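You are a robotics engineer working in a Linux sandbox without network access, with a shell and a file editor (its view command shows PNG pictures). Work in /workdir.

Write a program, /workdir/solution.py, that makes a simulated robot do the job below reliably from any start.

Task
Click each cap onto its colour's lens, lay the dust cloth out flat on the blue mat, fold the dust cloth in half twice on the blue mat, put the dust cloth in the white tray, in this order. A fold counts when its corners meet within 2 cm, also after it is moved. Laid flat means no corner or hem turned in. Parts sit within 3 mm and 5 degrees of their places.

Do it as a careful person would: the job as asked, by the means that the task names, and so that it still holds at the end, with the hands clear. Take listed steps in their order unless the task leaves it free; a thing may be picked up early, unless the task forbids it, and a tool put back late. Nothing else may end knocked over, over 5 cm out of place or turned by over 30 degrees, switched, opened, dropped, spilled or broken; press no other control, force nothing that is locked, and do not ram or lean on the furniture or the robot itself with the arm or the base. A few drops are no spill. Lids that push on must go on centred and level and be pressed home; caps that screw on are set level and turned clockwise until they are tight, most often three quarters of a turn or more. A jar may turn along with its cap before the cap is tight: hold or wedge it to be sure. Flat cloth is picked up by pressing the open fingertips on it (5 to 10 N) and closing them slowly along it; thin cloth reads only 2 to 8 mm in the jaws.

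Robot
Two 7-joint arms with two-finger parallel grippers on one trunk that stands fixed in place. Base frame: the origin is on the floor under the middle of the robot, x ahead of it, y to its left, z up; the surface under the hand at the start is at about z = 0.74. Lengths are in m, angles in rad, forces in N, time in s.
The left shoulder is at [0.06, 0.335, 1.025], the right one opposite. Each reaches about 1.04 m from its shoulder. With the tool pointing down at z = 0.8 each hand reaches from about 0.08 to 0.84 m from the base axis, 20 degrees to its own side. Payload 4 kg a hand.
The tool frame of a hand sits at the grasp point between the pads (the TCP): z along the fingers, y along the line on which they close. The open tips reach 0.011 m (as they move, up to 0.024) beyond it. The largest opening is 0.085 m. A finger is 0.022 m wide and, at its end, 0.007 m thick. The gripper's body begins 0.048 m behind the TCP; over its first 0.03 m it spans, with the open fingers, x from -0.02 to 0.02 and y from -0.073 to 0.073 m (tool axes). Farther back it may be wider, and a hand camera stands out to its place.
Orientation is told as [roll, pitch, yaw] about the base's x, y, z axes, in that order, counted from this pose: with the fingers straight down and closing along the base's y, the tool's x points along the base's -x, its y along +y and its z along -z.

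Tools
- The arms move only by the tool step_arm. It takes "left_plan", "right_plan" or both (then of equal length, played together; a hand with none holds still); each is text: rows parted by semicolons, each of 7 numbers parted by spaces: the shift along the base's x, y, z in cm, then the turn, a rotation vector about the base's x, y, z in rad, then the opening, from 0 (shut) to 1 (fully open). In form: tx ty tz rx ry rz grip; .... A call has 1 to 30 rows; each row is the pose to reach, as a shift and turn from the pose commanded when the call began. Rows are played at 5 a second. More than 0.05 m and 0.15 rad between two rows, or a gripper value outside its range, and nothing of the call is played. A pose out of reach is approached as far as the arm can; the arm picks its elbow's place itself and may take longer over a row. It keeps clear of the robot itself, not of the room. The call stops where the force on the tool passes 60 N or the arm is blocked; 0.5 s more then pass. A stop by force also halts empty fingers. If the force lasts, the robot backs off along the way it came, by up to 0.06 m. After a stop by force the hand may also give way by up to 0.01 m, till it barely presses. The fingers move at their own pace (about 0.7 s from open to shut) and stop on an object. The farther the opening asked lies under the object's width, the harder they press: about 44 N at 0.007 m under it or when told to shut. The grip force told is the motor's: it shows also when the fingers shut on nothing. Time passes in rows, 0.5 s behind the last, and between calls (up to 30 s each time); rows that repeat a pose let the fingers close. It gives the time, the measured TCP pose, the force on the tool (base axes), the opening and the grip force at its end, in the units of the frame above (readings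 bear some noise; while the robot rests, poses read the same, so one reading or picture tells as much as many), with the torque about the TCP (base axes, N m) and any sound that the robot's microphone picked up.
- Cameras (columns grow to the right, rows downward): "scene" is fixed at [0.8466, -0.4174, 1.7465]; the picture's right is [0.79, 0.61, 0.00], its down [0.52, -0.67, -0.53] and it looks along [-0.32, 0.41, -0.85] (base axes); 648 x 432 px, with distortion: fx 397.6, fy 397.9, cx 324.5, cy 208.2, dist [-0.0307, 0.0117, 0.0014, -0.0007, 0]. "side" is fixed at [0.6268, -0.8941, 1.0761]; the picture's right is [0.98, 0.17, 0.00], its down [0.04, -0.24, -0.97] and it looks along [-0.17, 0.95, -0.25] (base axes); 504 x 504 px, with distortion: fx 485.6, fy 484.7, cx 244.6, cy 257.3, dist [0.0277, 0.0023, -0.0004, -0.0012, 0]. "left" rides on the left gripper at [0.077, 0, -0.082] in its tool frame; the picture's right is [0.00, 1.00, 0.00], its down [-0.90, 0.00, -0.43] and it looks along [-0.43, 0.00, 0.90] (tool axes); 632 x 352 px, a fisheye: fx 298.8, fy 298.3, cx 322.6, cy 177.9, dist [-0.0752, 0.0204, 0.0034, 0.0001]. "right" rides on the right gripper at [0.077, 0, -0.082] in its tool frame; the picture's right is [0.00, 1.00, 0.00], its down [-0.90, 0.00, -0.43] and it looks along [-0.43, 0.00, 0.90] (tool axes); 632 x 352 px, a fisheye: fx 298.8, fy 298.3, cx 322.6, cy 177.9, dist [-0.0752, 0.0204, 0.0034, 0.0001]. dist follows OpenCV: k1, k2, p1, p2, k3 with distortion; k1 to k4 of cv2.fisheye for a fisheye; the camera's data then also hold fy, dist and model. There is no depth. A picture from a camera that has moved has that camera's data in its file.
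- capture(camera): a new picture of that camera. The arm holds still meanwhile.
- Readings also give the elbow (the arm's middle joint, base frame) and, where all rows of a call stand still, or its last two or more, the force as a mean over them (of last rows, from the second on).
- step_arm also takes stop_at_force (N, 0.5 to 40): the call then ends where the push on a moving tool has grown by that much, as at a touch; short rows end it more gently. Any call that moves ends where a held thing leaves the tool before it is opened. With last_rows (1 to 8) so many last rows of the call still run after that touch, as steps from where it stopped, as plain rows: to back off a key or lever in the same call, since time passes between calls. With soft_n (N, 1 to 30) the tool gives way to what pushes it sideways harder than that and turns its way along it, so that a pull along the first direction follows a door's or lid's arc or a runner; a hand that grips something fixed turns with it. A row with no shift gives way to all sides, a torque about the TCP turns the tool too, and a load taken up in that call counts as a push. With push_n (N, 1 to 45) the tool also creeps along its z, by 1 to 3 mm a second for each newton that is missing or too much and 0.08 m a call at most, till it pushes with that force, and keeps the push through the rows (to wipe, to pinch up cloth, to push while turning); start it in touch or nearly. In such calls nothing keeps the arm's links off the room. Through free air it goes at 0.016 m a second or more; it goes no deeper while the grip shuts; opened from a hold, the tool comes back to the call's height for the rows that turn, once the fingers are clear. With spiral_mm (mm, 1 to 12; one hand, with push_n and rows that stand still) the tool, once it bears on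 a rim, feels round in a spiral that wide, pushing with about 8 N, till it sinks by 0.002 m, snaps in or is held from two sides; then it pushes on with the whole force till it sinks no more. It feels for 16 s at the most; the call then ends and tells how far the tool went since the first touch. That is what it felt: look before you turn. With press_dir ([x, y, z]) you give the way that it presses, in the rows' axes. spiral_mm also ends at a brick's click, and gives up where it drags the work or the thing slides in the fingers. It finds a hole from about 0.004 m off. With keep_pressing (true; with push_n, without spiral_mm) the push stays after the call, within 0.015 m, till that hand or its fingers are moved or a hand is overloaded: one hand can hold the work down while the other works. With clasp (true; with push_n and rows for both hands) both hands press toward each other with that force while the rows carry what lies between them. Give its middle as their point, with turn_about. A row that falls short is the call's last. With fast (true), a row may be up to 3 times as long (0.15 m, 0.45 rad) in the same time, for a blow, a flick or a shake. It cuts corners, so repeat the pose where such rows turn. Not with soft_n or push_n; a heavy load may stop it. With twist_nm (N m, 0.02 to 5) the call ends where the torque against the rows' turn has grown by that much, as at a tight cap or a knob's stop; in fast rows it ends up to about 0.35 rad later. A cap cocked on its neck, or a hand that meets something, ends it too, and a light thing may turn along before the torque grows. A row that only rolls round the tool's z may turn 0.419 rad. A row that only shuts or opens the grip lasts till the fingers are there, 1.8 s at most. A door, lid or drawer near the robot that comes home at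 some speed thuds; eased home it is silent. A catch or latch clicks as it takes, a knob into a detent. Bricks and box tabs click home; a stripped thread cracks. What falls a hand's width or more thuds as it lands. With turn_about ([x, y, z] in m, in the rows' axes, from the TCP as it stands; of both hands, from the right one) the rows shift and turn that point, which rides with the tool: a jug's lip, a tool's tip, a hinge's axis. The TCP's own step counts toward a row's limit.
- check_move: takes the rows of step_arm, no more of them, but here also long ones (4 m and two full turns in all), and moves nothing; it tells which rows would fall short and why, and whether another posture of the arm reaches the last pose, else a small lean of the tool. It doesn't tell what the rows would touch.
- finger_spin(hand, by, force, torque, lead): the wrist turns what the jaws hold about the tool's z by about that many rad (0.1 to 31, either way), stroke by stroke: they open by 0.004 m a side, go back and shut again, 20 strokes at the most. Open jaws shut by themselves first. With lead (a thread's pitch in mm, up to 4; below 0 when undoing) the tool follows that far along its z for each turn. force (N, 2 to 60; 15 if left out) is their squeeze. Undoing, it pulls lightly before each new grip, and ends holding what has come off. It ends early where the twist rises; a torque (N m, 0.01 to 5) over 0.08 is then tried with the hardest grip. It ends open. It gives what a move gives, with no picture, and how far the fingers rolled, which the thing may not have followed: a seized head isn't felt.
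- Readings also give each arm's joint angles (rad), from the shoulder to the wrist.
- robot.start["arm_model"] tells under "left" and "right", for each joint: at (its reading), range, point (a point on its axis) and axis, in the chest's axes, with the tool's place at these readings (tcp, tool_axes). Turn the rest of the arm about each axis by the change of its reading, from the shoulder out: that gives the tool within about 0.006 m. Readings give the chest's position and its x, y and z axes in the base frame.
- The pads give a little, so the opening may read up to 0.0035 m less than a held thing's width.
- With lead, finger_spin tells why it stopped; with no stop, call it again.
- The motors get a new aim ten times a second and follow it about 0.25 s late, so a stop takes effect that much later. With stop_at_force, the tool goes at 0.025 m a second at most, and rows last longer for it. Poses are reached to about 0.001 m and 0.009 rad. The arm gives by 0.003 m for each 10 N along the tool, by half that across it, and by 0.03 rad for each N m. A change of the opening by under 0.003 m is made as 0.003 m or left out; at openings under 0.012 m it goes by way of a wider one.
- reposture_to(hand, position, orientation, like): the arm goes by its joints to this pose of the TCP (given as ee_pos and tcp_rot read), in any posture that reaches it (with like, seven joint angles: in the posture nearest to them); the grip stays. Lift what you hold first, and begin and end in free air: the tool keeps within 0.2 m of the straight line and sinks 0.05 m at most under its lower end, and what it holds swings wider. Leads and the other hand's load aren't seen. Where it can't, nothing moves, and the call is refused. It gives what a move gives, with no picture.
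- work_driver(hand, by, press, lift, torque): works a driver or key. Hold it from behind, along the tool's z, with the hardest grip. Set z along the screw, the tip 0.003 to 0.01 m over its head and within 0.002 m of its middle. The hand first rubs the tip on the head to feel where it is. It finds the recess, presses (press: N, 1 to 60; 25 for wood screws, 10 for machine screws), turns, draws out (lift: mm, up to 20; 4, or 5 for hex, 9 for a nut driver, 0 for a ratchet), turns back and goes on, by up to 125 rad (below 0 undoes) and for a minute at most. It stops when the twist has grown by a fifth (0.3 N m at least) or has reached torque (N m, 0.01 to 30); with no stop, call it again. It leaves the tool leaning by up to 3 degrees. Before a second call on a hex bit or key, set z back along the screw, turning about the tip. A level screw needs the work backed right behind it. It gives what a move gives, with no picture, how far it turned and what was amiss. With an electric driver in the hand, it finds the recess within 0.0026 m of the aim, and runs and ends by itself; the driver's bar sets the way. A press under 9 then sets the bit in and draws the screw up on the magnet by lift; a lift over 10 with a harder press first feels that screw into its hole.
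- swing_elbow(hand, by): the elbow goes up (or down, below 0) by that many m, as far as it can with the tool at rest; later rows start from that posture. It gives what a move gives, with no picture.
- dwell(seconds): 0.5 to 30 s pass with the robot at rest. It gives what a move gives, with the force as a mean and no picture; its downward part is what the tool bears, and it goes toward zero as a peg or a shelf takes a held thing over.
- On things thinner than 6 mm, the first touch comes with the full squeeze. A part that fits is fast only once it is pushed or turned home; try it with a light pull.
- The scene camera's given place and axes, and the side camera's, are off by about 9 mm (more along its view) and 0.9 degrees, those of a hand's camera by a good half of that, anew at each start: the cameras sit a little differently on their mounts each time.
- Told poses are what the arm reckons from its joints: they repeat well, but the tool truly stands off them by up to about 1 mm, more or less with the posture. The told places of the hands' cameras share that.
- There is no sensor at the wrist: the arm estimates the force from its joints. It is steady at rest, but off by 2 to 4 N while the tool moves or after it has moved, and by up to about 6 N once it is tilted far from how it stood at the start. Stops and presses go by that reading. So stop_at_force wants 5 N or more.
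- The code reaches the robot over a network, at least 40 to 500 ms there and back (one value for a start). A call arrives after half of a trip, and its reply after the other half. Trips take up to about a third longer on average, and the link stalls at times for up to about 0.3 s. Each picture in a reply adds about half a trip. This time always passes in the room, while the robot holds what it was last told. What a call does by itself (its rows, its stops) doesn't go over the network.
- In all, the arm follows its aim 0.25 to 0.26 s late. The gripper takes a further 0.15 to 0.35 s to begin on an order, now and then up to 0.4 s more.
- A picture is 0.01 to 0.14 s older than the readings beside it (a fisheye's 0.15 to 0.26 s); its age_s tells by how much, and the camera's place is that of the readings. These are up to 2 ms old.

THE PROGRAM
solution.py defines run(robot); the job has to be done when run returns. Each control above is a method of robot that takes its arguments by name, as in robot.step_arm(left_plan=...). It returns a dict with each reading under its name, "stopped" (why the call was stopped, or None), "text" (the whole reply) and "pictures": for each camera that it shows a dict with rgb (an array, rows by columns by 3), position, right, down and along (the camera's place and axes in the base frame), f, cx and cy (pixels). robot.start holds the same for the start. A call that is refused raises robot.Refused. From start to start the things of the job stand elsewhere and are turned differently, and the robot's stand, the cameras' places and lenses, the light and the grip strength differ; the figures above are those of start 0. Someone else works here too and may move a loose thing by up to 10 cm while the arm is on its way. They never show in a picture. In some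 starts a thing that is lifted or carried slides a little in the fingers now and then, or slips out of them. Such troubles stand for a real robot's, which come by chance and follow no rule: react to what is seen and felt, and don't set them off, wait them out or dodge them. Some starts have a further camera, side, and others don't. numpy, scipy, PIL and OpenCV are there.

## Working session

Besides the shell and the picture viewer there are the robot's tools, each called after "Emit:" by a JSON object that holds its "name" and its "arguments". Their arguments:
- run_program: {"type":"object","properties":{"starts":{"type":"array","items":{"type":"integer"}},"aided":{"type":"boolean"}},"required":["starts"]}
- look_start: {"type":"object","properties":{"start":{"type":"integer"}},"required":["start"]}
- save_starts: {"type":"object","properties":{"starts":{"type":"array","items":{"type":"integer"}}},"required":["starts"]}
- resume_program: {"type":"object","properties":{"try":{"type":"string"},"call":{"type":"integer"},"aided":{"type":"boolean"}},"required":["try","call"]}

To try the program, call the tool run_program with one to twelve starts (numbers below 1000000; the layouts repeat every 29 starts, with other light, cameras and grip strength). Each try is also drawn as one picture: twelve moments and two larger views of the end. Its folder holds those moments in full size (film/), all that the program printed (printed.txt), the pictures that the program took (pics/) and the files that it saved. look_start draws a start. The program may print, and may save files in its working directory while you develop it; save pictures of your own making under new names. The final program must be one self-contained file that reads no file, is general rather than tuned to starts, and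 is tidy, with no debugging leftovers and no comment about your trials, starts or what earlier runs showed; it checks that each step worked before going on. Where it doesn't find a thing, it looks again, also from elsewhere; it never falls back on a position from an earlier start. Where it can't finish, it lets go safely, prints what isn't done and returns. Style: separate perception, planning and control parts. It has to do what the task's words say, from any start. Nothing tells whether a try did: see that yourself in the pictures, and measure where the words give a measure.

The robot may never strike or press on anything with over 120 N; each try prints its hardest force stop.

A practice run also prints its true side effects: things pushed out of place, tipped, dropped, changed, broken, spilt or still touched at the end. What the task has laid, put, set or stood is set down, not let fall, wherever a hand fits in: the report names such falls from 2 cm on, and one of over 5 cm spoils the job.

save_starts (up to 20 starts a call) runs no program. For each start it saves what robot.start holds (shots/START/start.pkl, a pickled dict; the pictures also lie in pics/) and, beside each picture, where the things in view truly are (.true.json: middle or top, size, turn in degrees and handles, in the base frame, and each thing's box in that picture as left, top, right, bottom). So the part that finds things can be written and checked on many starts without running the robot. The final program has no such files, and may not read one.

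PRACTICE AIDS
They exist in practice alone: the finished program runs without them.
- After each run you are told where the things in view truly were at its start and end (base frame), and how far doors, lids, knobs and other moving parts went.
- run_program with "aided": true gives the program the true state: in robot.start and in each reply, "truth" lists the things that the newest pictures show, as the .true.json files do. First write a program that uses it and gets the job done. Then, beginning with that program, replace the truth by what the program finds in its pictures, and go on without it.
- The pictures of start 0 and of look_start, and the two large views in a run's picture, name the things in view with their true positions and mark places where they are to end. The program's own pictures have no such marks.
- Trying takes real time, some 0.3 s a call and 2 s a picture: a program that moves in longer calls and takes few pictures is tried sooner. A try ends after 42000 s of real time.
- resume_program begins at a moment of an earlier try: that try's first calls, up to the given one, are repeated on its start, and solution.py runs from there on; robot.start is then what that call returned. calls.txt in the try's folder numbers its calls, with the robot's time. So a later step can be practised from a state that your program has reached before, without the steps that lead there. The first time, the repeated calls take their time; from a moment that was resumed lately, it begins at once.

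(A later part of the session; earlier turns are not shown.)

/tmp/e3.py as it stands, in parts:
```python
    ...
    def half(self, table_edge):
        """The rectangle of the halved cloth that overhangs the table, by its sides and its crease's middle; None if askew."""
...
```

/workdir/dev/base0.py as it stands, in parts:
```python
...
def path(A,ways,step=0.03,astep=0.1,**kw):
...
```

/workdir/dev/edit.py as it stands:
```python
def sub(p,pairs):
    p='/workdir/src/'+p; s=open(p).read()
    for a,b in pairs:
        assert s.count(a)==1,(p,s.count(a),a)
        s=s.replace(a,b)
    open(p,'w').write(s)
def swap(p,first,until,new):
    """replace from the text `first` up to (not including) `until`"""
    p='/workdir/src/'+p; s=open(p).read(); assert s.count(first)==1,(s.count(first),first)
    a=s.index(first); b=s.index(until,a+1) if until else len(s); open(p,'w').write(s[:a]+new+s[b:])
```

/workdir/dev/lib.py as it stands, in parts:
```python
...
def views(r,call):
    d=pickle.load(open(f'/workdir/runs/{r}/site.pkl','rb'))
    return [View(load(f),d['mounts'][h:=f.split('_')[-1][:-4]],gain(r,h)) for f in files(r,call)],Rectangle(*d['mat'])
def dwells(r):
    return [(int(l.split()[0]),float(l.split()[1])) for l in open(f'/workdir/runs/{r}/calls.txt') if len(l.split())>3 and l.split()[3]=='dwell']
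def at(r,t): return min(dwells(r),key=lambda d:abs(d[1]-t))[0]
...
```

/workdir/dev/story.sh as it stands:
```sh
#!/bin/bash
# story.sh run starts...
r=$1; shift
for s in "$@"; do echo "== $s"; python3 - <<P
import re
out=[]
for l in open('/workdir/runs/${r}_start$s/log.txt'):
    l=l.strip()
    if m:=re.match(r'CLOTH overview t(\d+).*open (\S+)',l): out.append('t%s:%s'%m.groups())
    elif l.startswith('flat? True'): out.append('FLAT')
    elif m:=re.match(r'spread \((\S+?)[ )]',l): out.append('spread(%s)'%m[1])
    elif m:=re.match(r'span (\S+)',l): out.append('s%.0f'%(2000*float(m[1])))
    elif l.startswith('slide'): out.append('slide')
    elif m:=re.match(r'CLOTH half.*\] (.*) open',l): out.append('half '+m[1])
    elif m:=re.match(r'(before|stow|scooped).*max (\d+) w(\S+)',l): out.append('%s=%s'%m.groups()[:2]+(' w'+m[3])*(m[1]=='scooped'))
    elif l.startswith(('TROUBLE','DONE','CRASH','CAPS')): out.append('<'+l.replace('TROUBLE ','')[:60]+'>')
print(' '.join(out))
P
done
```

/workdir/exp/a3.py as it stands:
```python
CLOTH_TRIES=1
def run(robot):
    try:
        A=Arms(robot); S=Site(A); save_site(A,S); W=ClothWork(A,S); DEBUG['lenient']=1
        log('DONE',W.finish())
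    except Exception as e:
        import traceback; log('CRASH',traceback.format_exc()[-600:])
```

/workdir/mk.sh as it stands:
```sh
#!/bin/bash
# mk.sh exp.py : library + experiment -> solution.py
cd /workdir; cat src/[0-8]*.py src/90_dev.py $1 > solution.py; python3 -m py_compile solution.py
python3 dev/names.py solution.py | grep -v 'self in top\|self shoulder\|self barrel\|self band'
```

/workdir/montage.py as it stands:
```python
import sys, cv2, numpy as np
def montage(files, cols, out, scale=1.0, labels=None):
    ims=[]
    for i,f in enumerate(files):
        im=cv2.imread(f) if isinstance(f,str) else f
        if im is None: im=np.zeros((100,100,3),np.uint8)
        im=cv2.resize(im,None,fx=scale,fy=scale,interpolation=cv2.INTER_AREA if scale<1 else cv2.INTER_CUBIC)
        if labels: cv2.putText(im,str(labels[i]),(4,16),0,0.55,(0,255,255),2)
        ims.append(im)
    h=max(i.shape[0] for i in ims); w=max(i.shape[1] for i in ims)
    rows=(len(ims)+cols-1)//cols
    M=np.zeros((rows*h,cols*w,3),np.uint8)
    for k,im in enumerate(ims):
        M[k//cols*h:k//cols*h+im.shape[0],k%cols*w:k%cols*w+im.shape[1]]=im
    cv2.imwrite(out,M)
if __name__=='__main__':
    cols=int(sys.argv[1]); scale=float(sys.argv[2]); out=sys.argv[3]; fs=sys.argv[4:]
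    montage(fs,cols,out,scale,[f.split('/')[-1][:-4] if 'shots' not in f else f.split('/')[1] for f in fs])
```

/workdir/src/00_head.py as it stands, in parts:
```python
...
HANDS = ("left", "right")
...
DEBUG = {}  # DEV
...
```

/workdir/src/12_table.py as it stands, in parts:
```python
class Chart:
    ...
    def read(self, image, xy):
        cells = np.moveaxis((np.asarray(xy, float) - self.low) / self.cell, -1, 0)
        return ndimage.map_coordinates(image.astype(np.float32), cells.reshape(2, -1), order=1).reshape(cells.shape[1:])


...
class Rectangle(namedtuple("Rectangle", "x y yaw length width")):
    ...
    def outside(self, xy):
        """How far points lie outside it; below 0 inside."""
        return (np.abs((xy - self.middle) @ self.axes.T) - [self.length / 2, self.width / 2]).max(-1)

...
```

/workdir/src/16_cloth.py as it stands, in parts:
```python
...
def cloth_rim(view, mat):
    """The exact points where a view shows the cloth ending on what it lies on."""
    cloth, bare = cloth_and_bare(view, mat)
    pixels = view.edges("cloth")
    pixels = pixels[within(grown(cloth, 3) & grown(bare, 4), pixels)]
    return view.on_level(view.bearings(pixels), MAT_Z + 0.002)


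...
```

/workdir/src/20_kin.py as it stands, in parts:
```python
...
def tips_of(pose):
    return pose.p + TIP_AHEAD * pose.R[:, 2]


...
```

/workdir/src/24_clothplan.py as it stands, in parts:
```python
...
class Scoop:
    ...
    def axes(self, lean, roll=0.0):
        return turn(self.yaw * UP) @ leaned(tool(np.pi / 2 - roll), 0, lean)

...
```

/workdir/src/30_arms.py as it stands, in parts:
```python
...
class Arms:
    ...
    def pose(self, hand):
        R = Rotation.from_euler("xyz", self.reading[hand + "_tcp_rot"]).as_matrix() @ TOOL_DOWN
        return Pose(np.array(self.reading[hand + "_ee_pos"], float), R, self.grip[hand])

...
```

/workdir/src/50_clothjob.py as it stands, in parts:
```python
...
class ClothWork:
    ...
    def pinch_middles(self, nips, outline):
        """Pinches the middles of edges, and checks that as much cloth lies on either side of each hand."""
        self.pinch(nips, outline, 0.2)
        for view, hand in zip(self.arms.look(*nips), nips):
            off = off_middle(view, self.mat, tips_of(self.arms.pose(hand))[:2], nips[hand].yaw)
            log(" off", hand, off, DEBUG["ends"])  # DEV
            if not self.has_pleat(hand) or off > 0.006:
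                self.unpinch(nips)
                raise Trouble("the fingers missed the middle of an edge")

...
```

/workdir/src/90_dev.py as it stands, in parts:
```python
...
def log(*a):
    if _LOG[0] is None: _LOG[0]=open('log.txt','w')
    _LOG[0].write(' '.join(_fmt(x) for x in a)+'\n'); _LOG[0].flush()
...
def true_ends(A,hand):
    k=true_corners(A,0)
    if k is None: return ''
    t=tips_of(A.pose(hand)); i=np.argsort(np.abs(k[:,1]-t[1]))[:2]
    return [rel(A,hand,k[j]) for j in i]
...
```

```bash
cd /workdir; dev/story.sh 176 1010; grep -h "  z \|  at \|scoop over\|STEP" runs/176_start1010/log.txt | cut -c1-200; python3 montage.py 4 0.55 v/m1.png $(ls runs/176_start1010/pics/*.png | grep -v /000_ | head -12)
```

```text
== 1010
t376:0.52 t399:0.75 spread(1.83f) s265 t460:1.00 slide t478:1.00 FLAT half 21:14 30:11 t555:0.28 stow=14 before=14 scooped=15 w4.3 stow=16 <DONE ()>
 scoop overhang 0.0365 (r c1 w2.8 [-6.5 -0.5 -17.9])
  at [6.0 -18.6] [3.2 -20] [1.1 -6.2] [11.6 -15.7]
  z [-17.0 -14.0 -16.0 -13.0]
 scoop overhang 0.0222 (l c3 w4.3 [-15.7 0.4 -17.1])
```

View /workdir/v/m1.png

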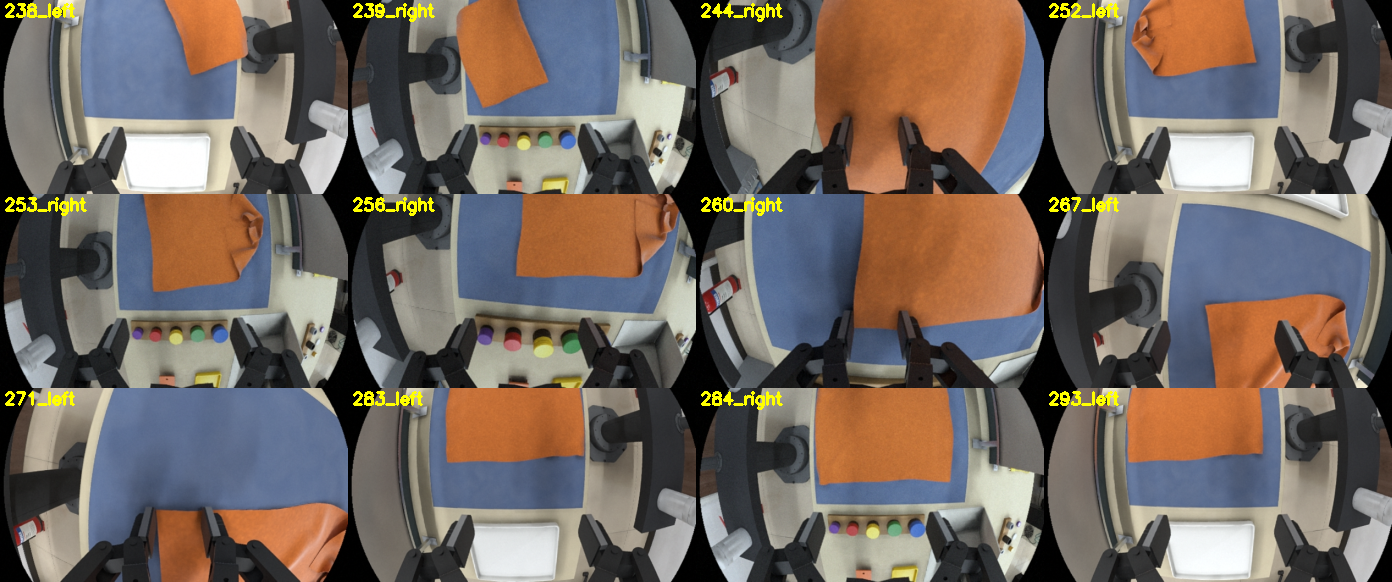

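```bash
cd /workdir; sed -n '/flat? True/,/straighten/p' runs/176_start1010/log.txt | cut -c1-200; ls runs/176_start1010/pics/*.png | xargs -n1 basename | tr '\n' ' '
```

```text
flat? True (0.44 0.13 0.35 0.05 [394 291] -0.0089) area 1.002
 pinch 0.003 ((l c1 w2.5 [-22 171 19.0]) (r c0 w2.5 [-22 -172 17.1]))
 off left 0.0039 (0.1730 -0.1808)
 off right 0.0012 (0.1768 -0.1744)
 CLOTH half t513 [500 -129 743] [405 146 726] 21:14 30:11 open 0.52 top 0.770
half [529 45 391 197 304] True ([-2.4 5.6] [-1.4 -0.9 0.2 3.4 6.1] 498)
straighten 519.7000 [0.749, 0.49, -0.627, 2.105, -1.403, -0.897, -0.691]
238_left.png 239_right.png 244_right.png 252_left.png 253_right.png 256_right.png 260_right.png 267_left.png 271_left.png 283_left.png 284_right.png 293_left.png 294_right.png 298_left.png 299_right.png 304_left.png 305_right.png 312_right.png 321_left.png 322_right.png 325_left.png 326_right.png 334_left.png 335_right.png 339_left.png 344_left.png 353_left.png 361_left.png 
```

```bash
cd /workdir; python3 - <<'Q'
import cv2,numpy as np
P='runs/176_start1010/pics/'
a=cv2.resize(cv2.imread(P+'312_right.png')[10:240,130:450],None,fx=2.2,fy=2.2,interpolation=cv2.INTER_CUBIC)
b=np.vstack([cv2.imread(P+'304_left.png'),cv2.imread(P+'305_right.png')]); b=cv2.resize(b,None,fx=a.shape[0]/b.shape[0],fy=a.shape[0]/b.shape[0])
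cv2.imwrite('v/a.png',np.hstack([a,b]))
Q
python3 - <<'Q'
import re,glob
for d in sorted(glob.glob('/workdir/runs/1[67]*_start*')):
    try: t=open(d+'/log.txt').read()
    except: continue
    for m in re.finditer(r'flat\? True \((.*)\) area.*\n pinch \S+ (.*)\n off left \S+ \((\S+) (\S+)\)\n off right \S+ \((\S+) (\S+)\)\n(?:  STEP.*\n)* CLOTH half.*\] (\d\d:.*) open.*\nhalf .*? \w+ \((\[.*?\])',t):
        print(d.split('/')[-1].replace('_start','/').ljust(9),re.findall(r'\[.*\]',m[1])[0],re.findall(r'w(\S+)',m[2]),'offL %.1f offR %.1f'%(500*(float(m[3])+float(m[4])),500*(float(m[5])+float(m[6]))),m[7],m[8])
Q
```

```text
160/1     [397 296] ['2.9', '2.5'] offL -1.9 offR 1.3 21:26 30:12 [1.3 4.8]
160/21    [395 292] ['2.5', '2.5'] offL 0.3 offR 0.4 21:2 30:6 [-0.9 2.3]
161/1     [392 294] ['2.5', '2.5'] offL 5.0 offR -0.5 21:8 30:6 [-1.1 4.0]
161/24    [391 292] ['2.4', '2.9'] offL 1.0 offR -1.6 21:7 30:11 [1.3 4.0]
162/104   [393 290] ['2.5', '2.9'] offL -2.5 offR 0.8 21:4 30:2 [-2.1 1.2]
162/111   [394 292] ['2.5', '2.9'] offL 2.8 offR 0.3 21:2 30:2 [-1.4 1.3]
162/122   [394 292] ['2.5', '2.5'] offL 4.2 offR -1.6 21:3 30:7 [-1.8 3.7]
162/137   [394 293] ['2.3', '2.3'] offL 2.3 offR -0.6 21:2 30:2 [-2.0 1.1]
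162/143   [394 292] ['2.5', '2.8'] offL 2.9 offR 0.5 21:4 30:2 [-0.5 3.1]
162/41    [397 294] ['2.7', '2.7'] offL 1.0 offR 2.5 21:4 30:5 [-0.3 1.8]
162/61    [396 292] ['2.5', '2.5'] offL 1.9 offR 0.3 21:9 30:5 [0.2 2.8]
162/72    [394 292] ['2.4', '2.4'] offL 3.5 offR -1.3 21:4 30:2 [-2.4 -0.2]
162/89    [390 292] ['2.4', '2.4'] offL 3.2 offR 0.6 21:7 30:3 [-0.3 2.8]
162/95    [393 290] ['2.3', '2.3'] offL 3.4 offR -1.3 21:2 30:2 [-0.9 3.0]
166/154   [393 291] ['2.3', '2.3'] offL 3.5 offR -0.4 21:2 30:2 [-1.6 1.4]
166/200   [394 292] ['2.3', '2.3'] offL 4.9 offR -0.8 21:3 30:2 [-2.2 0.8]
166/201   [394 292] ['2.4', '2.7'] offL 4.5 offR 0.1 21:3 30:1 [-1.0 2.3]
166/204   [392 292] ['2.9', '2.9'] offL 2.9 offR -0.5 21:2 30:2 [0.6 2.8]
166/209   [390 291] ['2.3', '2.3'] offL 3.6 offR 0.8 21:3 30:4 [-0.8 1.8]
166/210   [393 292] ['2.4', '2.7'] offL 2.3 offR -0.7 21:6 30:3 [-1.6 -2.4]
166/214   [392 289] ['2.3', '2.7'] offL 3.5 offR -1.1 21:2 30:2 [-2.1 1.1]
166/216   [394 292] ['2.4', '2.7'] offL 3.8 offR 0.5 21:3 30:2 [-1.2 1.9]
166/219   [393 292] ['2.4', '2.4'] offL 1.1 offR -0.5 21:3 30:1 [-1.4 3.3]
166/33    [393 290] ['2.4', '2.7'] offL 2.3 offR -0.0 21:4 30:4 [-0.9 1.5]
166/39    [392 293] ['2.4', '2.4'] offL 4.8 offR -1.4 21:2 30:4 [-1.1 1.0]
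166/95    [394 290] ['2.9', '2.9'] offL 3.3 offR -0.9 21:13 30:2 [-0.9 3.0]
168/1002  [395 292] ['2.9', '2.9'] offL 2.3 offR 1.8 21:6 30:5 [0.5 2.3]
168/1005  [392 292] ['2.4', '2.4'] offL 4.3 offR -1.6 21:4 30:2 [-1.4 1.3]
168/1007  [395 290] ['2.4', '2.9'] offL 3.9 offR -0.4 21:3 30:3 [-1.9 1.2]
168/1010  [394 292] ['2.5', '2.8'] offL 5.0 offR -1.3 21:4 30:4 [-1.0 1.9]
176/1010  [394 291] ['2.5', '2.5'] offL -3.9 offR 1.2 21:14 30:11 [-2.4 5.6]
```

View /workdir/v/a.png

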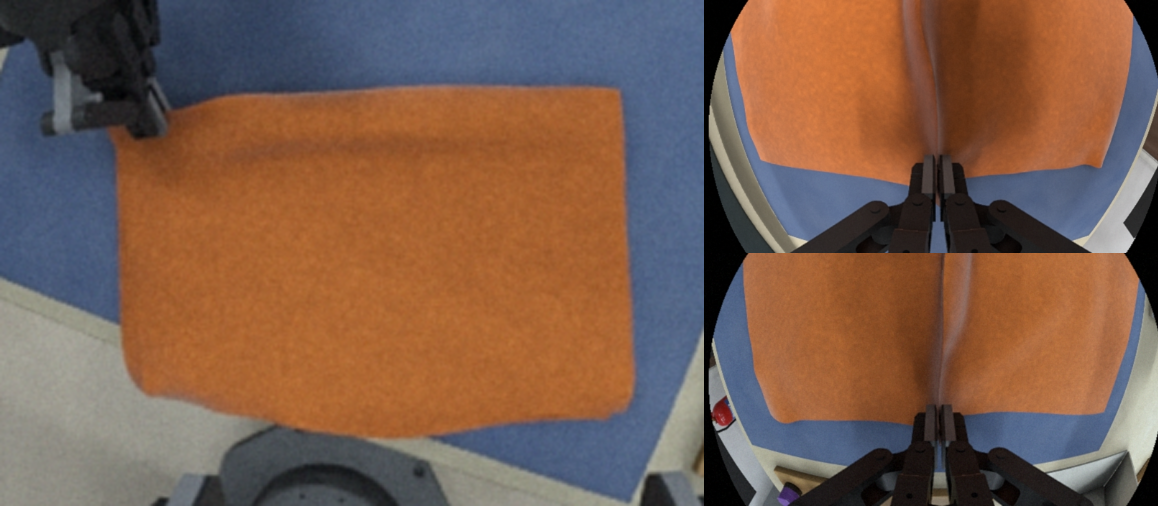

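```bash
cd /workdir; python3 - <<'Q'
import sys; sys.path.insert(0,'dev')
from edit import *
sub('50_clothjob.py',[('''log(" off", hand, off, DEBUG["ends"])  # DEV''','''log(" off", hand, off, DEBUG["ends"], "t", self.arms.reading["time_s"], "true", true_ends(self.arms, hand), "tips", *tips_of(self.arms.pose(hand))[:2], nips[hand].yaw)  # DEV''')])
Q
sed -i 's/CLOTH_TRIES=1/CLOTH_TRIES=3/' exp/a3.py; ./mk.sh exp/a3.py
```

```text
(no output)
```

Emit:
{"name": "run_program", "arguments": {"starts": [300,301,302,303,304,305,306,307,308,309], "aided": true}}

```text
start 300: the program ran to its end; ended at 265 s after 121 calls; force stops 0; side effects: none; picture: runs/177_start300/film.png
truly, at the start (base frame, m): purple lens cap middle [0.492, -0.493, 0.746], turned 87.0 degrees; red lens cap middle [0.463, -0.393, 0.746], turned 129.0 degrees; yellow lens cap middle [0.538, -0.421, 0.746], turned -98.0 degrees; green lens cap middle [0.746, -0.416, 0.746], turned -86.0 degrees; blue lens cap middle [0.662, -0.394, 0.746], turned -164.0 degrees; dust cloth middle [0.634, 0.02, 0.751], its own corners [[0.554, -0.204, 0.743], [0.687, -0.106, 0.743], [0.722, 0.237, 0.761], [0.605, 0.144, 0.743]], 39% lying open; blue mat top [0.675, -0.01, 0.742], turned -90.0 degrees; white tray top [0.602, 0.39, 0.744], turned -89.0 degrees; white tray middle [0.602, 0.39, 0.755], turned -89.0 degrees; chamber cover middle [0.58, -0.57, 0.757], turned -90.0 degrees
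truly, at the end (base frame, m): purple lens cap middle [0.492, -0.493, 0.746], turned 87.0 degrees; red lens cap middle [0.463, -0.393, 0.746], turned 129.0 degrees; yellow lens cap middle [0.538, -0.421, 0.746], turned -98.0 degrees; green lens cap middle [0.746, -0.416, 0.746], turned -86.0 degrees; blue lens cap middle [0.662, -0.394, 0.746], turned -164.0 degrees; dust cloth middle [0.6, 0.387, 0.748], its own corners [[0.497, 0.449, 0.745], [0.497, 0.448, 0.75], [0.501, 0.441, 0.752], [0.504, 0.451, 0.745]], 27% lying open; blue mat top [0.675, -0.01, 0.742], turned -90.0 degrees; white tray top [0.601, 0.39, 0.744], turned -89.0 degrees; white tray middle [0.601, 0.39, 0.755], turned -89.0 degrees; chamber cover middle [0.58, -0.57, 0.757], turned -90.0 degrees; scrap tray middle [0.72, -0.57, 0.751], turned -90.0 degrees

start 301: the program ran to its end; ended at 243 s after 121 calls; force stops 0; side effects: none; picture: runs/177_start301/film.png
truly, at the start (base frame, m): purple lens cap middle [0.668, -0.382, 0.746], turned -58.0 degrees; red lens cap middle [0.583, -0.361, 0.746], turned -135.0 degrees; yellow lens cap middle [0.457, -0.303, 0.746], turned 86.0 degrees; green lens cap middle [0.515, -0.344, 0.746], turned 5.0 degrees; blue lens cap middle [0.478, -0.424, 0.746], turned -132.0 degrees; dust cloth middle [0.643, 0.032, 0.751], its own corners [[0.534, -0.18, 0.743], [0.676, -0.097, 0.743], [0.76, 0.236, 0.761], [0.631, 0.159, 0.743]], 38% lying open; blue mat top [0.675, 0.04, 0.742], turned -90.0 degrees; white tray top [0.603, 0.418, 0.744], turned -91.0 degrees; white tray middle [0.603, 0.418, 0.755], turned -91.0 degrees; chamber cover middle [0.58, -0.52, 0.757], turned -90.0 degrees
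truly, at the end (base frame, m): purple lens cap middle [0.668, -0.382, 0.746], turned -58.0 degrees; red lens cap middle [0.583, -0.361, 0.746], turned -135.0 degrees; yellow lens cap middle [0.457, -0.303, 0.746], turned 86.0 degrees; green lens cap middle [0.515, -0.344, 0.746], turned 5.0 degrees; blue lens cap middle [0.478, -0.424, 0.746], turned -132.0 degrees; dust cloth middle [0.6, 0.42, 0.749], its own corners [[0.499, 0.483, 0.746], [0.497, 0.478, 0.747], [0.498, 0.472, 0.752], [0.503, 0.482, 0.745]], 27% lying open; blue mat top [0.675, 0.04, 0.742], turned -90.0 degrees; white tray top [0.603, 0.418, 0.744], turned -91.0 degrees; chamber cover middle [0.58, -0.52, 0.757], turned -90.0 degrees; white tray middle [0.603, 0.418, 0.755], turned -91.0 degrees; scrap tray middle [0.72, -0.52, 0.751], turned -90.0 degrees

start 302: the program ran to its end; ended at 263 s after 121 calls; force stops 0; side effects: none; picture: runs/177_start302/film.png
truly, at the start (base frame, m): purple lens cap middle [0.64, -0.492, 0.746], turned 77.0 degrees; red lens cap middle [0.678, -0.404, 0.746], turned 83.0 degrees; yellow lens cap middle [0.484, -0.451, 0.746], turned 12.0 degrees; green lens cap middle [0.744, -0.415, 0.746], turned -23.0 degrees; blue lens cap middle [0.585, -0.412, 0.746], turned -113.0 degrees; dust cloth middle [0.727, -0.045, 0.751], its own corners [[0.62, -0.258, 0.743], [0.764, -0.175, 0.743], [0.842, 0.159, 0.762], [0.714, 0.082, 0.743]], 39% lying open; blue mat top [0.675, -0.01, 0.742], turned -90.0 degrees; white tray top [0.64, 0.403, 0.744], turned -91.0 degrees; chamber cover middle [0.58, -0.57, 0.757], turned -90.0 degrees
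truly, at the end (base frame, m): purple lens cap middle [0.64, -0.492, 0.746], turned 77.0 degrees; red lens cap middle [0.678, -0.404, 0.746], turned 83.0 degrees; yellow lens cap middle [0.484, -0.451, 0.746], turned 12.0 degrees; green lens cap middle [0.744, -0.415, 0.746], turned -23.0 degrees; blue lens cap middle [0.585, -0.412, 0.746], turned -113.0 degrees; dust cloth middle [0.637, 0.404, 0.75], its own corners [[0.533, 0.465, 0.746], [0.534, 0.466, 0.75], [0.537, 0.461, 0.752], [0.54, 0.467, 0.745]], 27% lying open; blue mat top [0.675, -0.01, 0.742], turned -90.0 degrees; white tray top [0.64, 0.403, 0.744], turned -91.0 degrees; white tray middle [0.64, 0.403, 0.755], turned -91.0 degrees; chamber cover middle [0.58, -0.57, 0.757], turned -90.0 degrees; scrap tray middle [0.72, -0.57, 0.751], turned -90.0 degrees

start 303: the program ran to its end; ended at 219 s after 121 calls; force stops 0; side effects: none; picture: runs/177_start303/film.png
truly, at the start (base frame, m): purple lens cap middle [0.667, -0.4, 0.746], turned -1.0 degrees; red lens cap middle [0.607, -0.423, 0.746], turned -87.0 degrees; yellow lens cap middle [0.455, -0.392, 0.746], turned -18.0 degrees; green lens cap middle [0.742, -0.405, 0.746], turned -67.0 degrees; blue lens cap middle [0.541, -0.421, 0.746], turned 109.0 degrees; dust cloth middle [0.655, 0.016, 0.751], its own corners [[0.489, -0.154, 0.743], [0.65, -0.119, 0.743], [0.825, 0.176, 0.761], [0.682, 0.14, 0.743]], 39% lying open; blue mat top [0.675, -0.01, 0.742], turned -90.0 degrees; white tray top [0.646, 0.384, 0.744], turned -96.0 degrees; chamber cover middle [0.58, -0.57, 0.757], turned -90.0 degrees; scrap tray middle [0.72, -0.57, 0.751], turned -90.0 degrees
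truly, at the end (base frame, m): purple lens cap middle [0.667, -0.4, 0.746], turned -1.0 degrees; red lens cap middle [0.607, -0.423, 0.746], turned -87.0 degrees; yellow lens cap middle [0.455, -0.392, 0.746], turned -18.0 degrees; green lens cap middle [0.742, -0.405, 0.746], turned -67.0 degrees; blue lens cap middle [0.541, -0.421, 0.746], turned 109.0 degrees; dust cloth middle [0.639, 0.386, 0.748], its own corners [[0.544, 0.458, 0.746], [0.547, 0.463, 0.75], [0.547, 0.455, 0.752], [0.549, 0.459, 0.745]], 27% lying open; blue mat top [0.675, -0.01, 0.742], turned -90.0 degrees; white tray top [0.646, 0.384, 0.744], turned -96.0 degrees; white tray middle [0.646, 0.384, 0.755], turned -96.0 degrees; chamber cover middle [0.58, -0.57, 0.757], turned -90.0 degrees; scrap tray middle [0.72, -0.57, 0.751], turned -90.0 degrees

start 304: the program ran to its end; ended at 243 s after 121 calls; force stops 0; side effects: none; picture: runs/177_start304/film.png
truly, at the start (base frame, m): purple lens cap middle [0.658, -0.553, 0.746], turned -27.0 degrees; red lens cap middle [0.624, -0.489, 0.746], turned -94.0 degrees; yellow lens cap middle [0.485, -0.549, 0.746], turned 66.0 degrees; green lens cap middle [0.723, -0.531, 0.746], turned 39.0 degrees; blue lens cap middle [0.567, -0.509, 0.746], turned -86.0 degrees; dust cloth middle [0.622, -0.125, 0.751], its own corners [[0.536, -0.346, 0.743], [0.671, -0.251, 0.743], [0.716, 0.092, 0.761], [0.597, 0.001, 0.743]], 39% lying open; blue mat top [0.675, -0.11, 0.742], turned -90.0 degrees; white tray top [0.654, 0.273, 0.744], turned -86.0 degrees; chamber cover middle [0.58, -0.67, 0.757], turned -90.0 degrees; scrap tray middle [0.72, -0.67, 0.751], turned -90.0 degrees
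truly, at the end (base frame, m): purple lens cap middle [0.658, -0.553, 0.746], turned -27.0 degrees; red lens cap middle [0.624, -0.489, 0.746], turned -94.0 degrees; yellow lens cap middle [0.485, -0.549, 0.746], turned 66.0 degrees; green lens cap middle [0.723, -0.531, 0.746], turned 39.0 degrees; blue lens cap middle [0.567, -0.509, 0.746], turned -86.0 degrees; dust cloth middle [0.65, 0.274, 0.749], its own corners [[0.544, 0.33, 0.746], [0.544, 0.327, 0.749], [0.546, 0.323, 0.751], [0.55, 0.331, 0.745]], 27% lying open; blue mat top [0.675, -0.11, 0.742], turned -90.0 degrees; white tray top [0.654, 0.273, 0.744], turned -86.0 degrees; white tray middle [0.654, 0.273, 0.755], turned -86.0 degrees; chamber cover middle [0.58, -0.67, 0.757], turned -90.0 degrees; scrap tray middle [0.72, -0.67, 0.751], turned -90.0 degrees

start 305: the program ran to its end; ended at 274 s after 141 calls; force stops 0; side effects: none; picture: runs/177_start305/film.png
truly, at the start (base frame, m): purple lens cap middle [0.767, -0.327, 0.746], turned -67.0 degrees; red lens cap middle [0.717, -0.381, 0.746], turned 104.0 degrees; yellow lens cap middle [0.521, -0.349, 0.746], turned 33.0 degrees; green lens cap middle [0.631, -0.349, 0.746], turned -150.0 degrees; blue lens cap middle [0.485, -0.419, 0.746], turned 28.0 degrees; dust cloth middle [0.71, 0.036, 0.751], its own corners [[0.611, -0.18, 0.743], [0.752, -0.093, 0.743], [0.816, 0.244, 0.763], [0.692, 0.162, 0.743]], 39% lying open; blue mat top [0.675, 0.04, 0.742], turned -90.0 degrees; white tray top [0.623, 0.428, 0.744], turned -96.0 degrees; chamber cover middle [0.58, -0.52, 0.757], turned -90.0 degrees; scrap tray middle [0.72, -0.52, 0.751], turned -90.0 degrees
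truly, at the end (base frame, m): purple lens cap middle [0.767, -0.327, 0.746], turned -67.0 degrees; red lens cap middle [0.717, -0.381, 0.746], turned 104.0 degrees; yellow lens cap middle [0.521, -0.349, 0.746], turned 33.0 degrees; green lens cap middle [0.631, -0.349, 0.746], turned -150.0 degrees; blue lens cap middle [0.485, -0.419, 0.746], turned 28.0 degrees; dust cloth middle [0.616, 0.423, 0.748], its own corners [[0.523, 0.499, 0.745], [0.524, 0.497, 0.747], [0.524, 0.49, 0.75], [0.529, 0.502, 0.745]], 27% lying open; blue mat top [0.675, 0.04, 0.742], turned -90.0 degrees; white tray top [0.623, 0.428, 0.744], turned -96.0 degrees; chamber cover middle [0.58, -0.52, 0.757], turned -90.0 degrees; white tray middle [0.623, 0.428, 0.755], turned -96.0 degrees; scrap tray middle [0.72, -0.52, 0.751], turned -90.0 degrees

start 306: the program ran to its end; ended at 259 s after 121 calls; force stops 0; side effects: none; picture: runs/177_start306/film.png
truly, at the start (base frame, m): purple lens cap middle [0.706, -0.499, 0.746], turned -89.0 degrees; red lens cap middle [0.452, -0.415, 0.746], turned -119.0 degrees; yellow lens cap middle [0.492, -0.471, 0.746], turned -95.0 degrees; green lens cap middle [0.705, -0.439, 0.746], turned -173.0 degrees; blue lens cap middle [0.552, -0.482, 0.746], turned 83.0 degrees; dust cloth middle [0.701, -0.036, 0.751], its own corners [[0.581, -0.241, 0.743], [0.729, -0.167, 0.743], [0.83, 0.16, 0.762], [0.697, 0.092, 0.743]], 38% lying open; blue mat top [0.675, -0.06, 0.742], turned -90.0 degrees; white tray top [0.58, 0.315, 0.744], turned -90.0 degrees; chamber cover middle [0.58, -0.62, 0.757], turned -90.0 degrees; scrap tray middle [0.72, -0.62, 0.751], turned -90.0 degrees; white tray middle [0.58,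 0.315, 0.755], turned -90.0 degrees; microscope leaflet middle [0.901, -0.54, 0.873], turned 90.0 degrees
truly, at the end (base frame, m): purple lens cap middle [0.706, -0.499, 0.746], turned -89.0 degrees; red lens cap middle [0.452, -0.415, 0.746], turned -119.0 degrees; yellow lens cap middle [0.492, -0.471, 0.746], turned -95.0 degrees; green lens cap middle [0.705, -0.439, 0.746], turned -173.0 degrees; blue lens cap middle [0.552, -0.482, 0.746], turned 83.0 degrees; dust cloth middle [0.574, 0.313, 0.75], its own corners [[0.474, 0.38, 0.745], [0.472, 0.374, 0.746], [0.476, 0.369, 0.751], [0.482, 0.382, 0.745]], 27% lying open; blue mat top [0.675, -0.06, 0.742], turned -90.0 degrees; white tray top [0.58, 0.315, 0.744], turned -90.0 degrees; white tray middle [0.58, 0.315, 0.755], turned -90.0 degrees; chamber cover middle [0.58, -0.62, 0.757], turned -90.0 degrees; scrap tray middle [0.72, -0.62, 0.751], turned -90.0 degrees

start 307: the program ran to its end; ended at 218 s after 121 calls; force stops 0; side effects: none; picture: runs/177_start307/film.png
truly, at the start (base frame, m): purple lens cap middle [0.741, -0.307, 0.746], turned -53.0 degrees; red lens cap middle [0.626, -0.312, 0.746], turned -160.0 degrees; yellow lens cap middle [0.471, -0.359, 0.746], turned -129.0 degrees; green lens cap middle [0.684, -0.345, 0.746], turned -88.0 degrees; blue lens cap middle [0.558, -0.326, 0.746], turned -156.0 degrees; dust cloth middle [0.643, 0.06, 0.751], its own corners [[0.528, -0.148, 0.743], [0.673, -0.072, 0.743], [0.766, 0.26, 0.762], [0.635, 0.188, 0.743]], 38% lying open; blue mat top [0.675, 0.09, 0.742], turned -90.0 degrees; white tray top [0.649, 0.485, 0.744], turned -91.0 degrees; chamber cover middle [0.58, -0.47, 0.757],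 turned -90.0 degrees; scrap tray middle [0.72, -0.47, 0.751], turned -90.0 degrees
truly, at the end (base frame, m): purple lens cap middle [0.741, -0.307, 0.746], turned -53.0 degrees; red lens cap middle [0.626, -0.312, 0.746], turned -160.0 degrees; yellow lens cap middle [0.471, -0.359, 0.746], turned -129.0 degrees; green lens cap middle [0.684, -0.345, 0.746], turned -88.0 degrees; blue lens cap middle [0.558, -0.326, 0.746], turned -156.0 degrees; dust cloth middle [0.644, 0.483, 0.748], its own corners [[0.543, 0.547, 0.746], [0.543, 0.548, 0.75], [0.545, 0.542, 0.752], [0.551, 0.549, 0.745]], 26% lying open; blue mat top [0.675, 0.09, 0.742], turned -90.0 degrees; white tray top [0.649, 0.485, 0.744], turned -91.0 degrees; chamber cover middle [0.58, -0.47, 0.757], turned -90.0 degrees; white tray middle [0.649, 0.485, 0.755], turned -91.0 degrees; scrap tray middle [0.72, -0.47, 0.751], turned -90.0 degrees

start 308: the program ran to its end; ended at 214 s after 121 calls; force stops 0; side effects: none; picture: runs/177_start308/film.png
truly, at the start (base frame, m): purple lens cap middle [0.727, -0.337, 0.746], turned -113.0 degrees; red lens cap middle [0.519, -0.385, 0.746], turned -164.0 degrees; yellow lens cap middle [0.534, -0.296, 0.746], turned -81.0 degrees; green lens cap middle [0.755, -0.277, 0.746], turned -100.0 degrees; blue lens cap middle [0.658, -0.305, 0.746], turned -133.0 degrees; dust cloth middle [0.684, 0.084, 0.751], its own corners [[0.506, -0.074, 0.743], [0.669, -0.048, 0.743], [0.872, 0.226, 0.765], [0.718, 0.208, 0.743]], 39% lying open; blue mat top [0.675, 0.09, 0.742], turned -90.0 degrees; white tray top [0.613, 0.477, 0.744], turned -92.0 degrees; chamber cover middle [0.58, -0.47, 0.757], turned -90.0 degrees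; scrap tray middle [0.72, -0.47, 0.751], turned -90.0 degrees
truly, at the end (base frame, m): purple lens cap middle [0.727, -0.337, 0.746], turned -113.0 degrees; red lens cap middle [0.519, -0.385, 0.746], turned -164.0 degrees; yellow lens cap middle [0.534, -0.296, 0.746], turned -81.0 degrees; green lens cap middle [0.755, -0.277, 0.746], turned -100.0 degrees; blue lens cap middle [0.658, -0.305, 0.746], turned -133.0 degrees; dust cloth middle [0.607, 0.475, 0.748], its own corners [[0.511, 0.549, 0.746], [0.511, 0.547, 0.748], [0.511, 0.541, 0.752], [0.518, 0.548, 0.745]], 27% lying open; blue mat top [0.675, 0.09, 0.742], turned -90.0 degrees; white tray top [0.613, 0.477, 0.744], turned -92.0 degrees; chamber cover middle [0.58, -0.47, 0.757], turned -90.0 degrees; white tray middle [0.613, 0.477, 0.755], turned -92.0 degrees; scrap tray middle [0.72, -0.47, 0.751], turned -90.0 degrees

start 309: the program ran to its end; ended at 223 s after 121 calls; force stops 0; side effects: none; picture: runs/177_start309/film.png
truly, at the start (base frame, m): purple lens cap middle [0.697, -0.362, 0.746], turned -93.0 degrees; red lens cap middle [0.475, -0.321, 0.746], turned 180.0 degrees; yellow lens cap middle [0.464, -0.442, 0.746], turned -165.0 degrees; green lens cap middle [0.627, -0.381, 0.746], turned 180.0 degrees; blue lens cap middle [0.546, -0.368, 0.746], turned -74.0 degrees; dust cloth middle [0.65, 0.018, 0.751], its own corners [[0.575, -0.207, 0.743], [0.704, -0.106, 0.743], [0.732, 0.238, 0.761], [0.619, 0.142, 0.743]], 38% lying open; blue mat top [0.675, 0.04, 0.742], turned -90.0 degrees; white tray top [0.661, 0.414, 0.744], turned -90.0 degrees; chamber cover middle [0.58, -0.52, 0.757], turned -90.0 degrees
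truly, at the end (base frame, m): purple lens cap middle [0.697, -0.362, 0.746], turned -93.0 degrees; red lens cap middle [0.475, -0.321, 0.746], turned 180.0 degrees; yellow lens cap middle [0.464, -0.442, 0.746], turned -165.0 degrees; green lens cap middle [0.627, -0.381, 0.746], turned 180.0 degrees; blue lens cap middle [0.546, -0.368, 0.746], turned -74.0 degrees; dust cloth middle [0.657, 0.419, 0.751], its own corners [[0.552, 0.474, 0.746], [0.553, 0.476, 0.748], [0.554, 0.469, 0.751], [0.558, 0.476, 0.745]], 26% lying open; blue mat top [0.675, 0.04, 0.742], turned -90.0 degrees; white tray top [0.661, 0.414, 0.744], turned -90.0 degrees; chamber cover middle [0.58, -0.52, 0.757], turned -90.0 degrees; white tray middle [0.661, 0.414, 0.755], turned -90.0 degrees; scrap tray middle [0.72, -0.52, 0.751], turned -90.0 degrees
```

```bash
cd /workdir; dev/story.sh 177 300 301 302 303 304 305 306 307 308 309 | tr '\n' ' ' | sed 's/== /\n/g'; for d in runs/177_*; do grep -h "  z \|scoop over" $d/log.txt | cut -c1-200 | tr '\n' ' '; echo; done; grep -h STEP runs/177_*/log.txt | cut -c1-200 | head
```

```text
300 t29:0.39 spread(2.41) s264 t96:0.99 slide t113:1.00 FLAT half 21:2 30:2 t200:0.27 stow=11 before=11 scooped=16 w4.8 stow=13 <DONE ()> 
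301 t26:0.38 spread(2.60) s256 t85:0.98 slide t102:1.00 FLAT half 21:8 30:2 t179:0.27 stow=11 before=11 scooped=15 w4.4 stow=13 <DONE ()> 
302 t28:0.39 spread(2.78) s260 t97:0.99 slide t116:1.00 FLAT half 21:2 30:2 t200:0.27 stow=8 before=8 scooped=12 w5.3 stow=10 <DONE ()> 
303 t23:0.39 spread(2.38) s263 t79:0.99 slide t92:1.00 FLAT half 21:3 30:3 t162:0.27 stow=9 before=9 scooped=11 w4.8 stow=8 <DONE ()> 
304 t27:0.39 spread(2.28) s263 t89:0.99 slide t106:1.00 FLAT half 21:2 30:2 t183:0.27 stow=10 before=10 scooped=14 w4.4 stow=11 <DONE ()> 
305 t26:0.39 spread(2.59) s263 t100:0.99 slide t114:1.00 FLAT half 21:4 30:2 t187:0.27 stow=14 before=14 scooped=16 w4.4 stow=14 <DONE ()> 
306 t30:0.38 spread(2.62) s259 t97:0.99 slide t113:1.00 FLAT half 21:4 30:2 t196:0.27 stow=15 before=15 scooped=17 w4.8 stow=16 <DONE ()> 
307 t23:0.38 spread(2.53) s264 t76:0.99 slide t90:1.00 FLAT half 21:3 30:1 t161:0.27 stow=10 before=10 scooped=16 w4.7 stow=12 <DONE ()> 
308 t22:0.39 spread(2.37) s265 t76:0.99 slide t90:1.00 FLAT half 21:5 30:3 t160:0.27 stow=12 before=12 scooped=18 w4.8 stow=12 <DONE ()> 
309 t25:0.38 spread(2.57) s260 t82:0.98 slide t96:1.00 FLAT half 21:4 30:1 t165:0.27 stow=9 before=9 scooped=13 w4.8 stow=10 <DONE ()>  scoop overhang 0.0387 (r c1 w2.4 [-16.1 1.4 -19.2])   z [-4.0 1.0 3.0 -3.0]  scoop overhang 0.0222 (l c3 w4.8 [-26 1.8 -7.5]) 
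 scoop overhang 0.0319 (r c1 w2.4 [-13.0 0.7 -14.0])   z [-8.0 -7.0 -2.0 -9.0]  scoop overhang 0.0222 (l c3 w4.4 [-26 2.4 -11.6]) 
 scoop overhang 0.0353 (r c1 w2.8 [-13.6 0.2 -22])   z [-12.0 -6.0 -3.0 -11.0]  scoop overhang 0.0222 (l c3 w5.3 [-27 3.5 -13.1]) 
 scoop overhang 0.0388 (r c1 w2.7 [-12.8 0.5 -22])   z [-13.0 -4.0 -2.0 -12.0]  scoop overhang 0.0222 (l c3 w4.8 [-26 2.5 -14.0]) 
 scoop overhang 0.0347 (r c1 w2.4 [-15.8 0.6 -18.4])   z [-6.0 -1.0 1.0 -5.0]  scoop overhang 0.0222 (l c3 w4.4 [-28 3.4 -12.8]) 
 scoop overhang 0.0378 (r c1 w2.3 [-10.6 0.5 -21])   z [-15.0 -4.0 -2.0 -14.0]  scoop overhang 0.0222 (l c2 w4.4 [-15.9 -1.3 -24]) 
 scoop overhang 0.0347 (r c1 w2.8 [-11.1 0.4 -22])   z [-9.0 -2.0 2.0 -6.0]  scoop overhang 0.0222 (l c2 w4.8 [-16.2 -1.4 -23]) 
 scoop overhang 0.0376 (r c1 w2.5 [-13.0 -1.5 -19.8])   z [-6.0 -3.0 -1.0 -5.0]  scoop overhang 0.0222 (l c3 w4.7 [-26 2.3 -8.4]) 
 scoop overhang 0.0363 (r c1 w2.4 [-13.8 -0.3 -19.2])   z [-10.0 -7.0 -1.0 -7.0]  scoop overhang 0.0222 (l c3 w4.8 [-29 3.7 -9.3]) 
 scoop overhang 0.0355 (r c1 w2.9 [-15.1 1.1 -17.9])   z [-9.0 -4.0 -1.0 -9.0]  scoop overhang 0.0222 (l c3 w4.8 [-26 1.8 -14.4]) 
  STEP t=241.9  (left joints [-0.202, 0.143, -0.194, 1.925, 0.024, 0.483, 1.588]) l [0.5664, 0.3384, 1.0356] F[2.0, 0.9, 0.1] w0.0044
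```

```bash
cd /workdir; python3 - <<'Q'
import re,glob,numpy as np
B,E=[],[]
num=lambda s: np.array(re.findall(r'-?\d+\.?\d*',s),float).reshape(3,2)
for d in sorted(glob.glob('runs/16[268]_start*')+glob.glob('runs/177_start*')):
    t=open(d+'/log.txt').read(); b=re.findall(r'before (.*) max',t); e=re.findall(r'  stow (.*) max',t)
    if b: B.append(num(b[0])); E.append(num(e[-1]))
B,E=np.array(B),np.array(E); print(len(B)); print('before',B.mean(0).round(1).tolist(),B.std(0).round(1).tolist()); print('end',E.mean(0).round(1).tolist(),E.std(0).round(1).tolist())
def mx(A,s):
    K=np.concatenate([np.zeros((len(A),1,2)),A],1); K[:,1:3]+=s; K=np.concatenate([K,np.tile(np.array([1,3.5,6.5,0])[None,:,None],(len(A),1,1))],2)
    g=np.linalg.norm(K[:,:,None]-K[:,None],axis=3).max((1,2)); return '%.1f/%.1f'%(g.mean(),g.max())
for s in [(0,0),(0,2),(0,3),(0,4),(1,3),(2,3),(2,4),(3,3)]: print(s,mx(B,s),mx(E,s))
Q
cat > dev/t11.py <<'Q'
from lib import *
import re
def ends(v,mat,xy,yaw,lo,hi):
    rim=cloth_rim(v,mat); out,along=Rectangle(0,0,yaw,0,0).axes@(rim[mat.outside(rim)<-0.004]-xy).T
    e=[along[(out>lo)&(out<hi)&(w*along>0.08)] for w in (1,-1)]
    return 1000*np.mean([np.median(x) for x in e]) if min(map(len,e))>3 else np.nan
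for d in sorted(glob.glob('/workdir/runs/%s_start*'%sys.argv[1])):
    r=d.split('/')[-1]
    for m in re.finditer(r' off (\w+) .* t (\S+) true \((\[.*?\]) (\[.*?\])\) tips (\S+) (\S+) (\S+)',open(d+'/log.txt').read()):
        c=at(r,float(m[2])); D=[x for x,_ in dwells(r)]; k=HANDS.index(m[1]); xy=np.array([float(m[5]),float(m[6])]); yaw=float(m[7])
        (va,mat),(vb,_)=views(r,c),views(r,D[D.index(c)-1]); true=np.mean([float(m[i][1:-1].split()[1]) for i in (3,4)])
        print(r[9:],m[1][0],'true %5.1f |'%true,*['%5.1f (%5.1f)'%(a:=ends(va[k],mat,xy,yaw,lo,hi),a-ends(vb[k],mat,xy,yaw,lo,hi)) for lo,hi in((-0.028,0.004),(-0.005,0.01),(-0.07,-0.03),(-0.12,0))])
Q
cd dev; python3 t11.py 177 | sort -k2,2 -s
```

```text
37
before [[-1.7, 0.9], [-0.8, -2.3], [4.3, 0.5]] [[2.9, 3.2], [2.6, 3.7], [2.5, 1.8]]
end [[0.2, -0.8], [1.4, -7.2], [6.1, -0.3]] [[2.2, 2.6], [2.2, 2.5], [1.9, 2.1]]
(0, 0) 10.0/15.7 11.3/17.4
(0, 2) 9.8/14.2 10.2/16.9
(0, 3) 9.9/13.6 9.9/17.2
(0, 4) 10.1/12.9 9.7/17.5
(1, 3) 9.4/13.0 9.6/16.2
(2, 3) 9.0/12.5 9.5/15.3
(2, 4) 9.2/12.9 9.3/15.7
(3, 3) 8.8/12.3 9.5/14.4
300 l true   2.5 |   2.7 (  2.2)   2.7 (  2.2)   2.8 (  1.2)   3.6 (  1.8)
301 l true   3.5 |   3.5 (  1.5)   3.0 (  1.5)   1.1 (  1.0)   1.7 (  1.3)
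302 l true   2.0 |   2.1 (  2.5)   1.9 (  2.2)   1.4 (  0.4)   1.7 (  0.9)
303 l true   1.0 |   3.9 (  3.8)   3.7 (  3.5)   3.9 (  1.8)   4.1 (  2.1)
304 l true  -1.0 |   1.4 (  1.1)   0.7 (  0.8)   2.9 (  1.2)   3.2 (  1.7)
305 l true   1.5 |   3.6 (  4.4)   3.5 (  2.7)   3.6 (  2.1)   4.3 (  3.5)
306 l true   0.0 |   3.0 (  0.5)   1.6 ( -0.1)   2.9 ( -0.6)   3.2 (  0.5)
307 l true   3.0 |   4.9 (  5.6)   5.5 (  6.5)   4.7 (  5.0)   4.7 (  5.1)
308 l true   3.0 |   3.2 (  4.7)   4.1 (  5.3)   1.3 (  2.7)   1.4 (  3.1)
309 l true   1.5 |   1.7 ( -0.5)   0.2 ( -2.0)   3.1 ( -1.6)   3.0 (  0.2)
300 r true   0.0 |  -0.2 ( -0.1)   0.4 ( -0.1)  -3.5 ( -0.7)  -3.8 ( -1.5)
301 r true   0.0 |   0.2 (  1.9)   0.9 (  2.3)  -3.5 (  0.9)  -4.1 ( -0.0)
302 r true   0.0 |   0.8 (  1.2)   1.5 (  1.4)  -3.1 (  0.2)  -3.9 ( -1.1)
303 r true  -0.5 |  -0.5 ( -0.2)  -0.1 (  0.0)  -4.1 ( -0.9)  -4.2 ( -1.6)
304 r true   0.0 |  -0.1 ( -0.6)   0.2 ( -0.7)  -2.9 ( -1.2)  -3.2 ( -1.9)
305 r true  -2.0 |  -0.6 ( -4.9)  -1.1 ( -5.1)  -3.2 ( -5.0)  -2.9 ( -6.2)
306 r true  -1.0 |  -0.9 (  0.9)  -0.1 (  0.9)  -3.5 ( -0.1)  -3.4 ( -0.5)
307 r true   0.5 |  -2.1 ( -2.2)  -1.7 ( -2.0)  -5.2 ( -3.0)  -5.4 ( -3.4)
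308 r true  -0.5 |  -0.1 ( -0.9)  -0.4 ( -0.9)  -3.3 ( -1.8)  -3.4 ( -2.1)
309 r true   0.0 |   1.0 (  1.3)   1.5 (  1.3)  -2.2 (  1.0)  -2.3 (  0.1)
```

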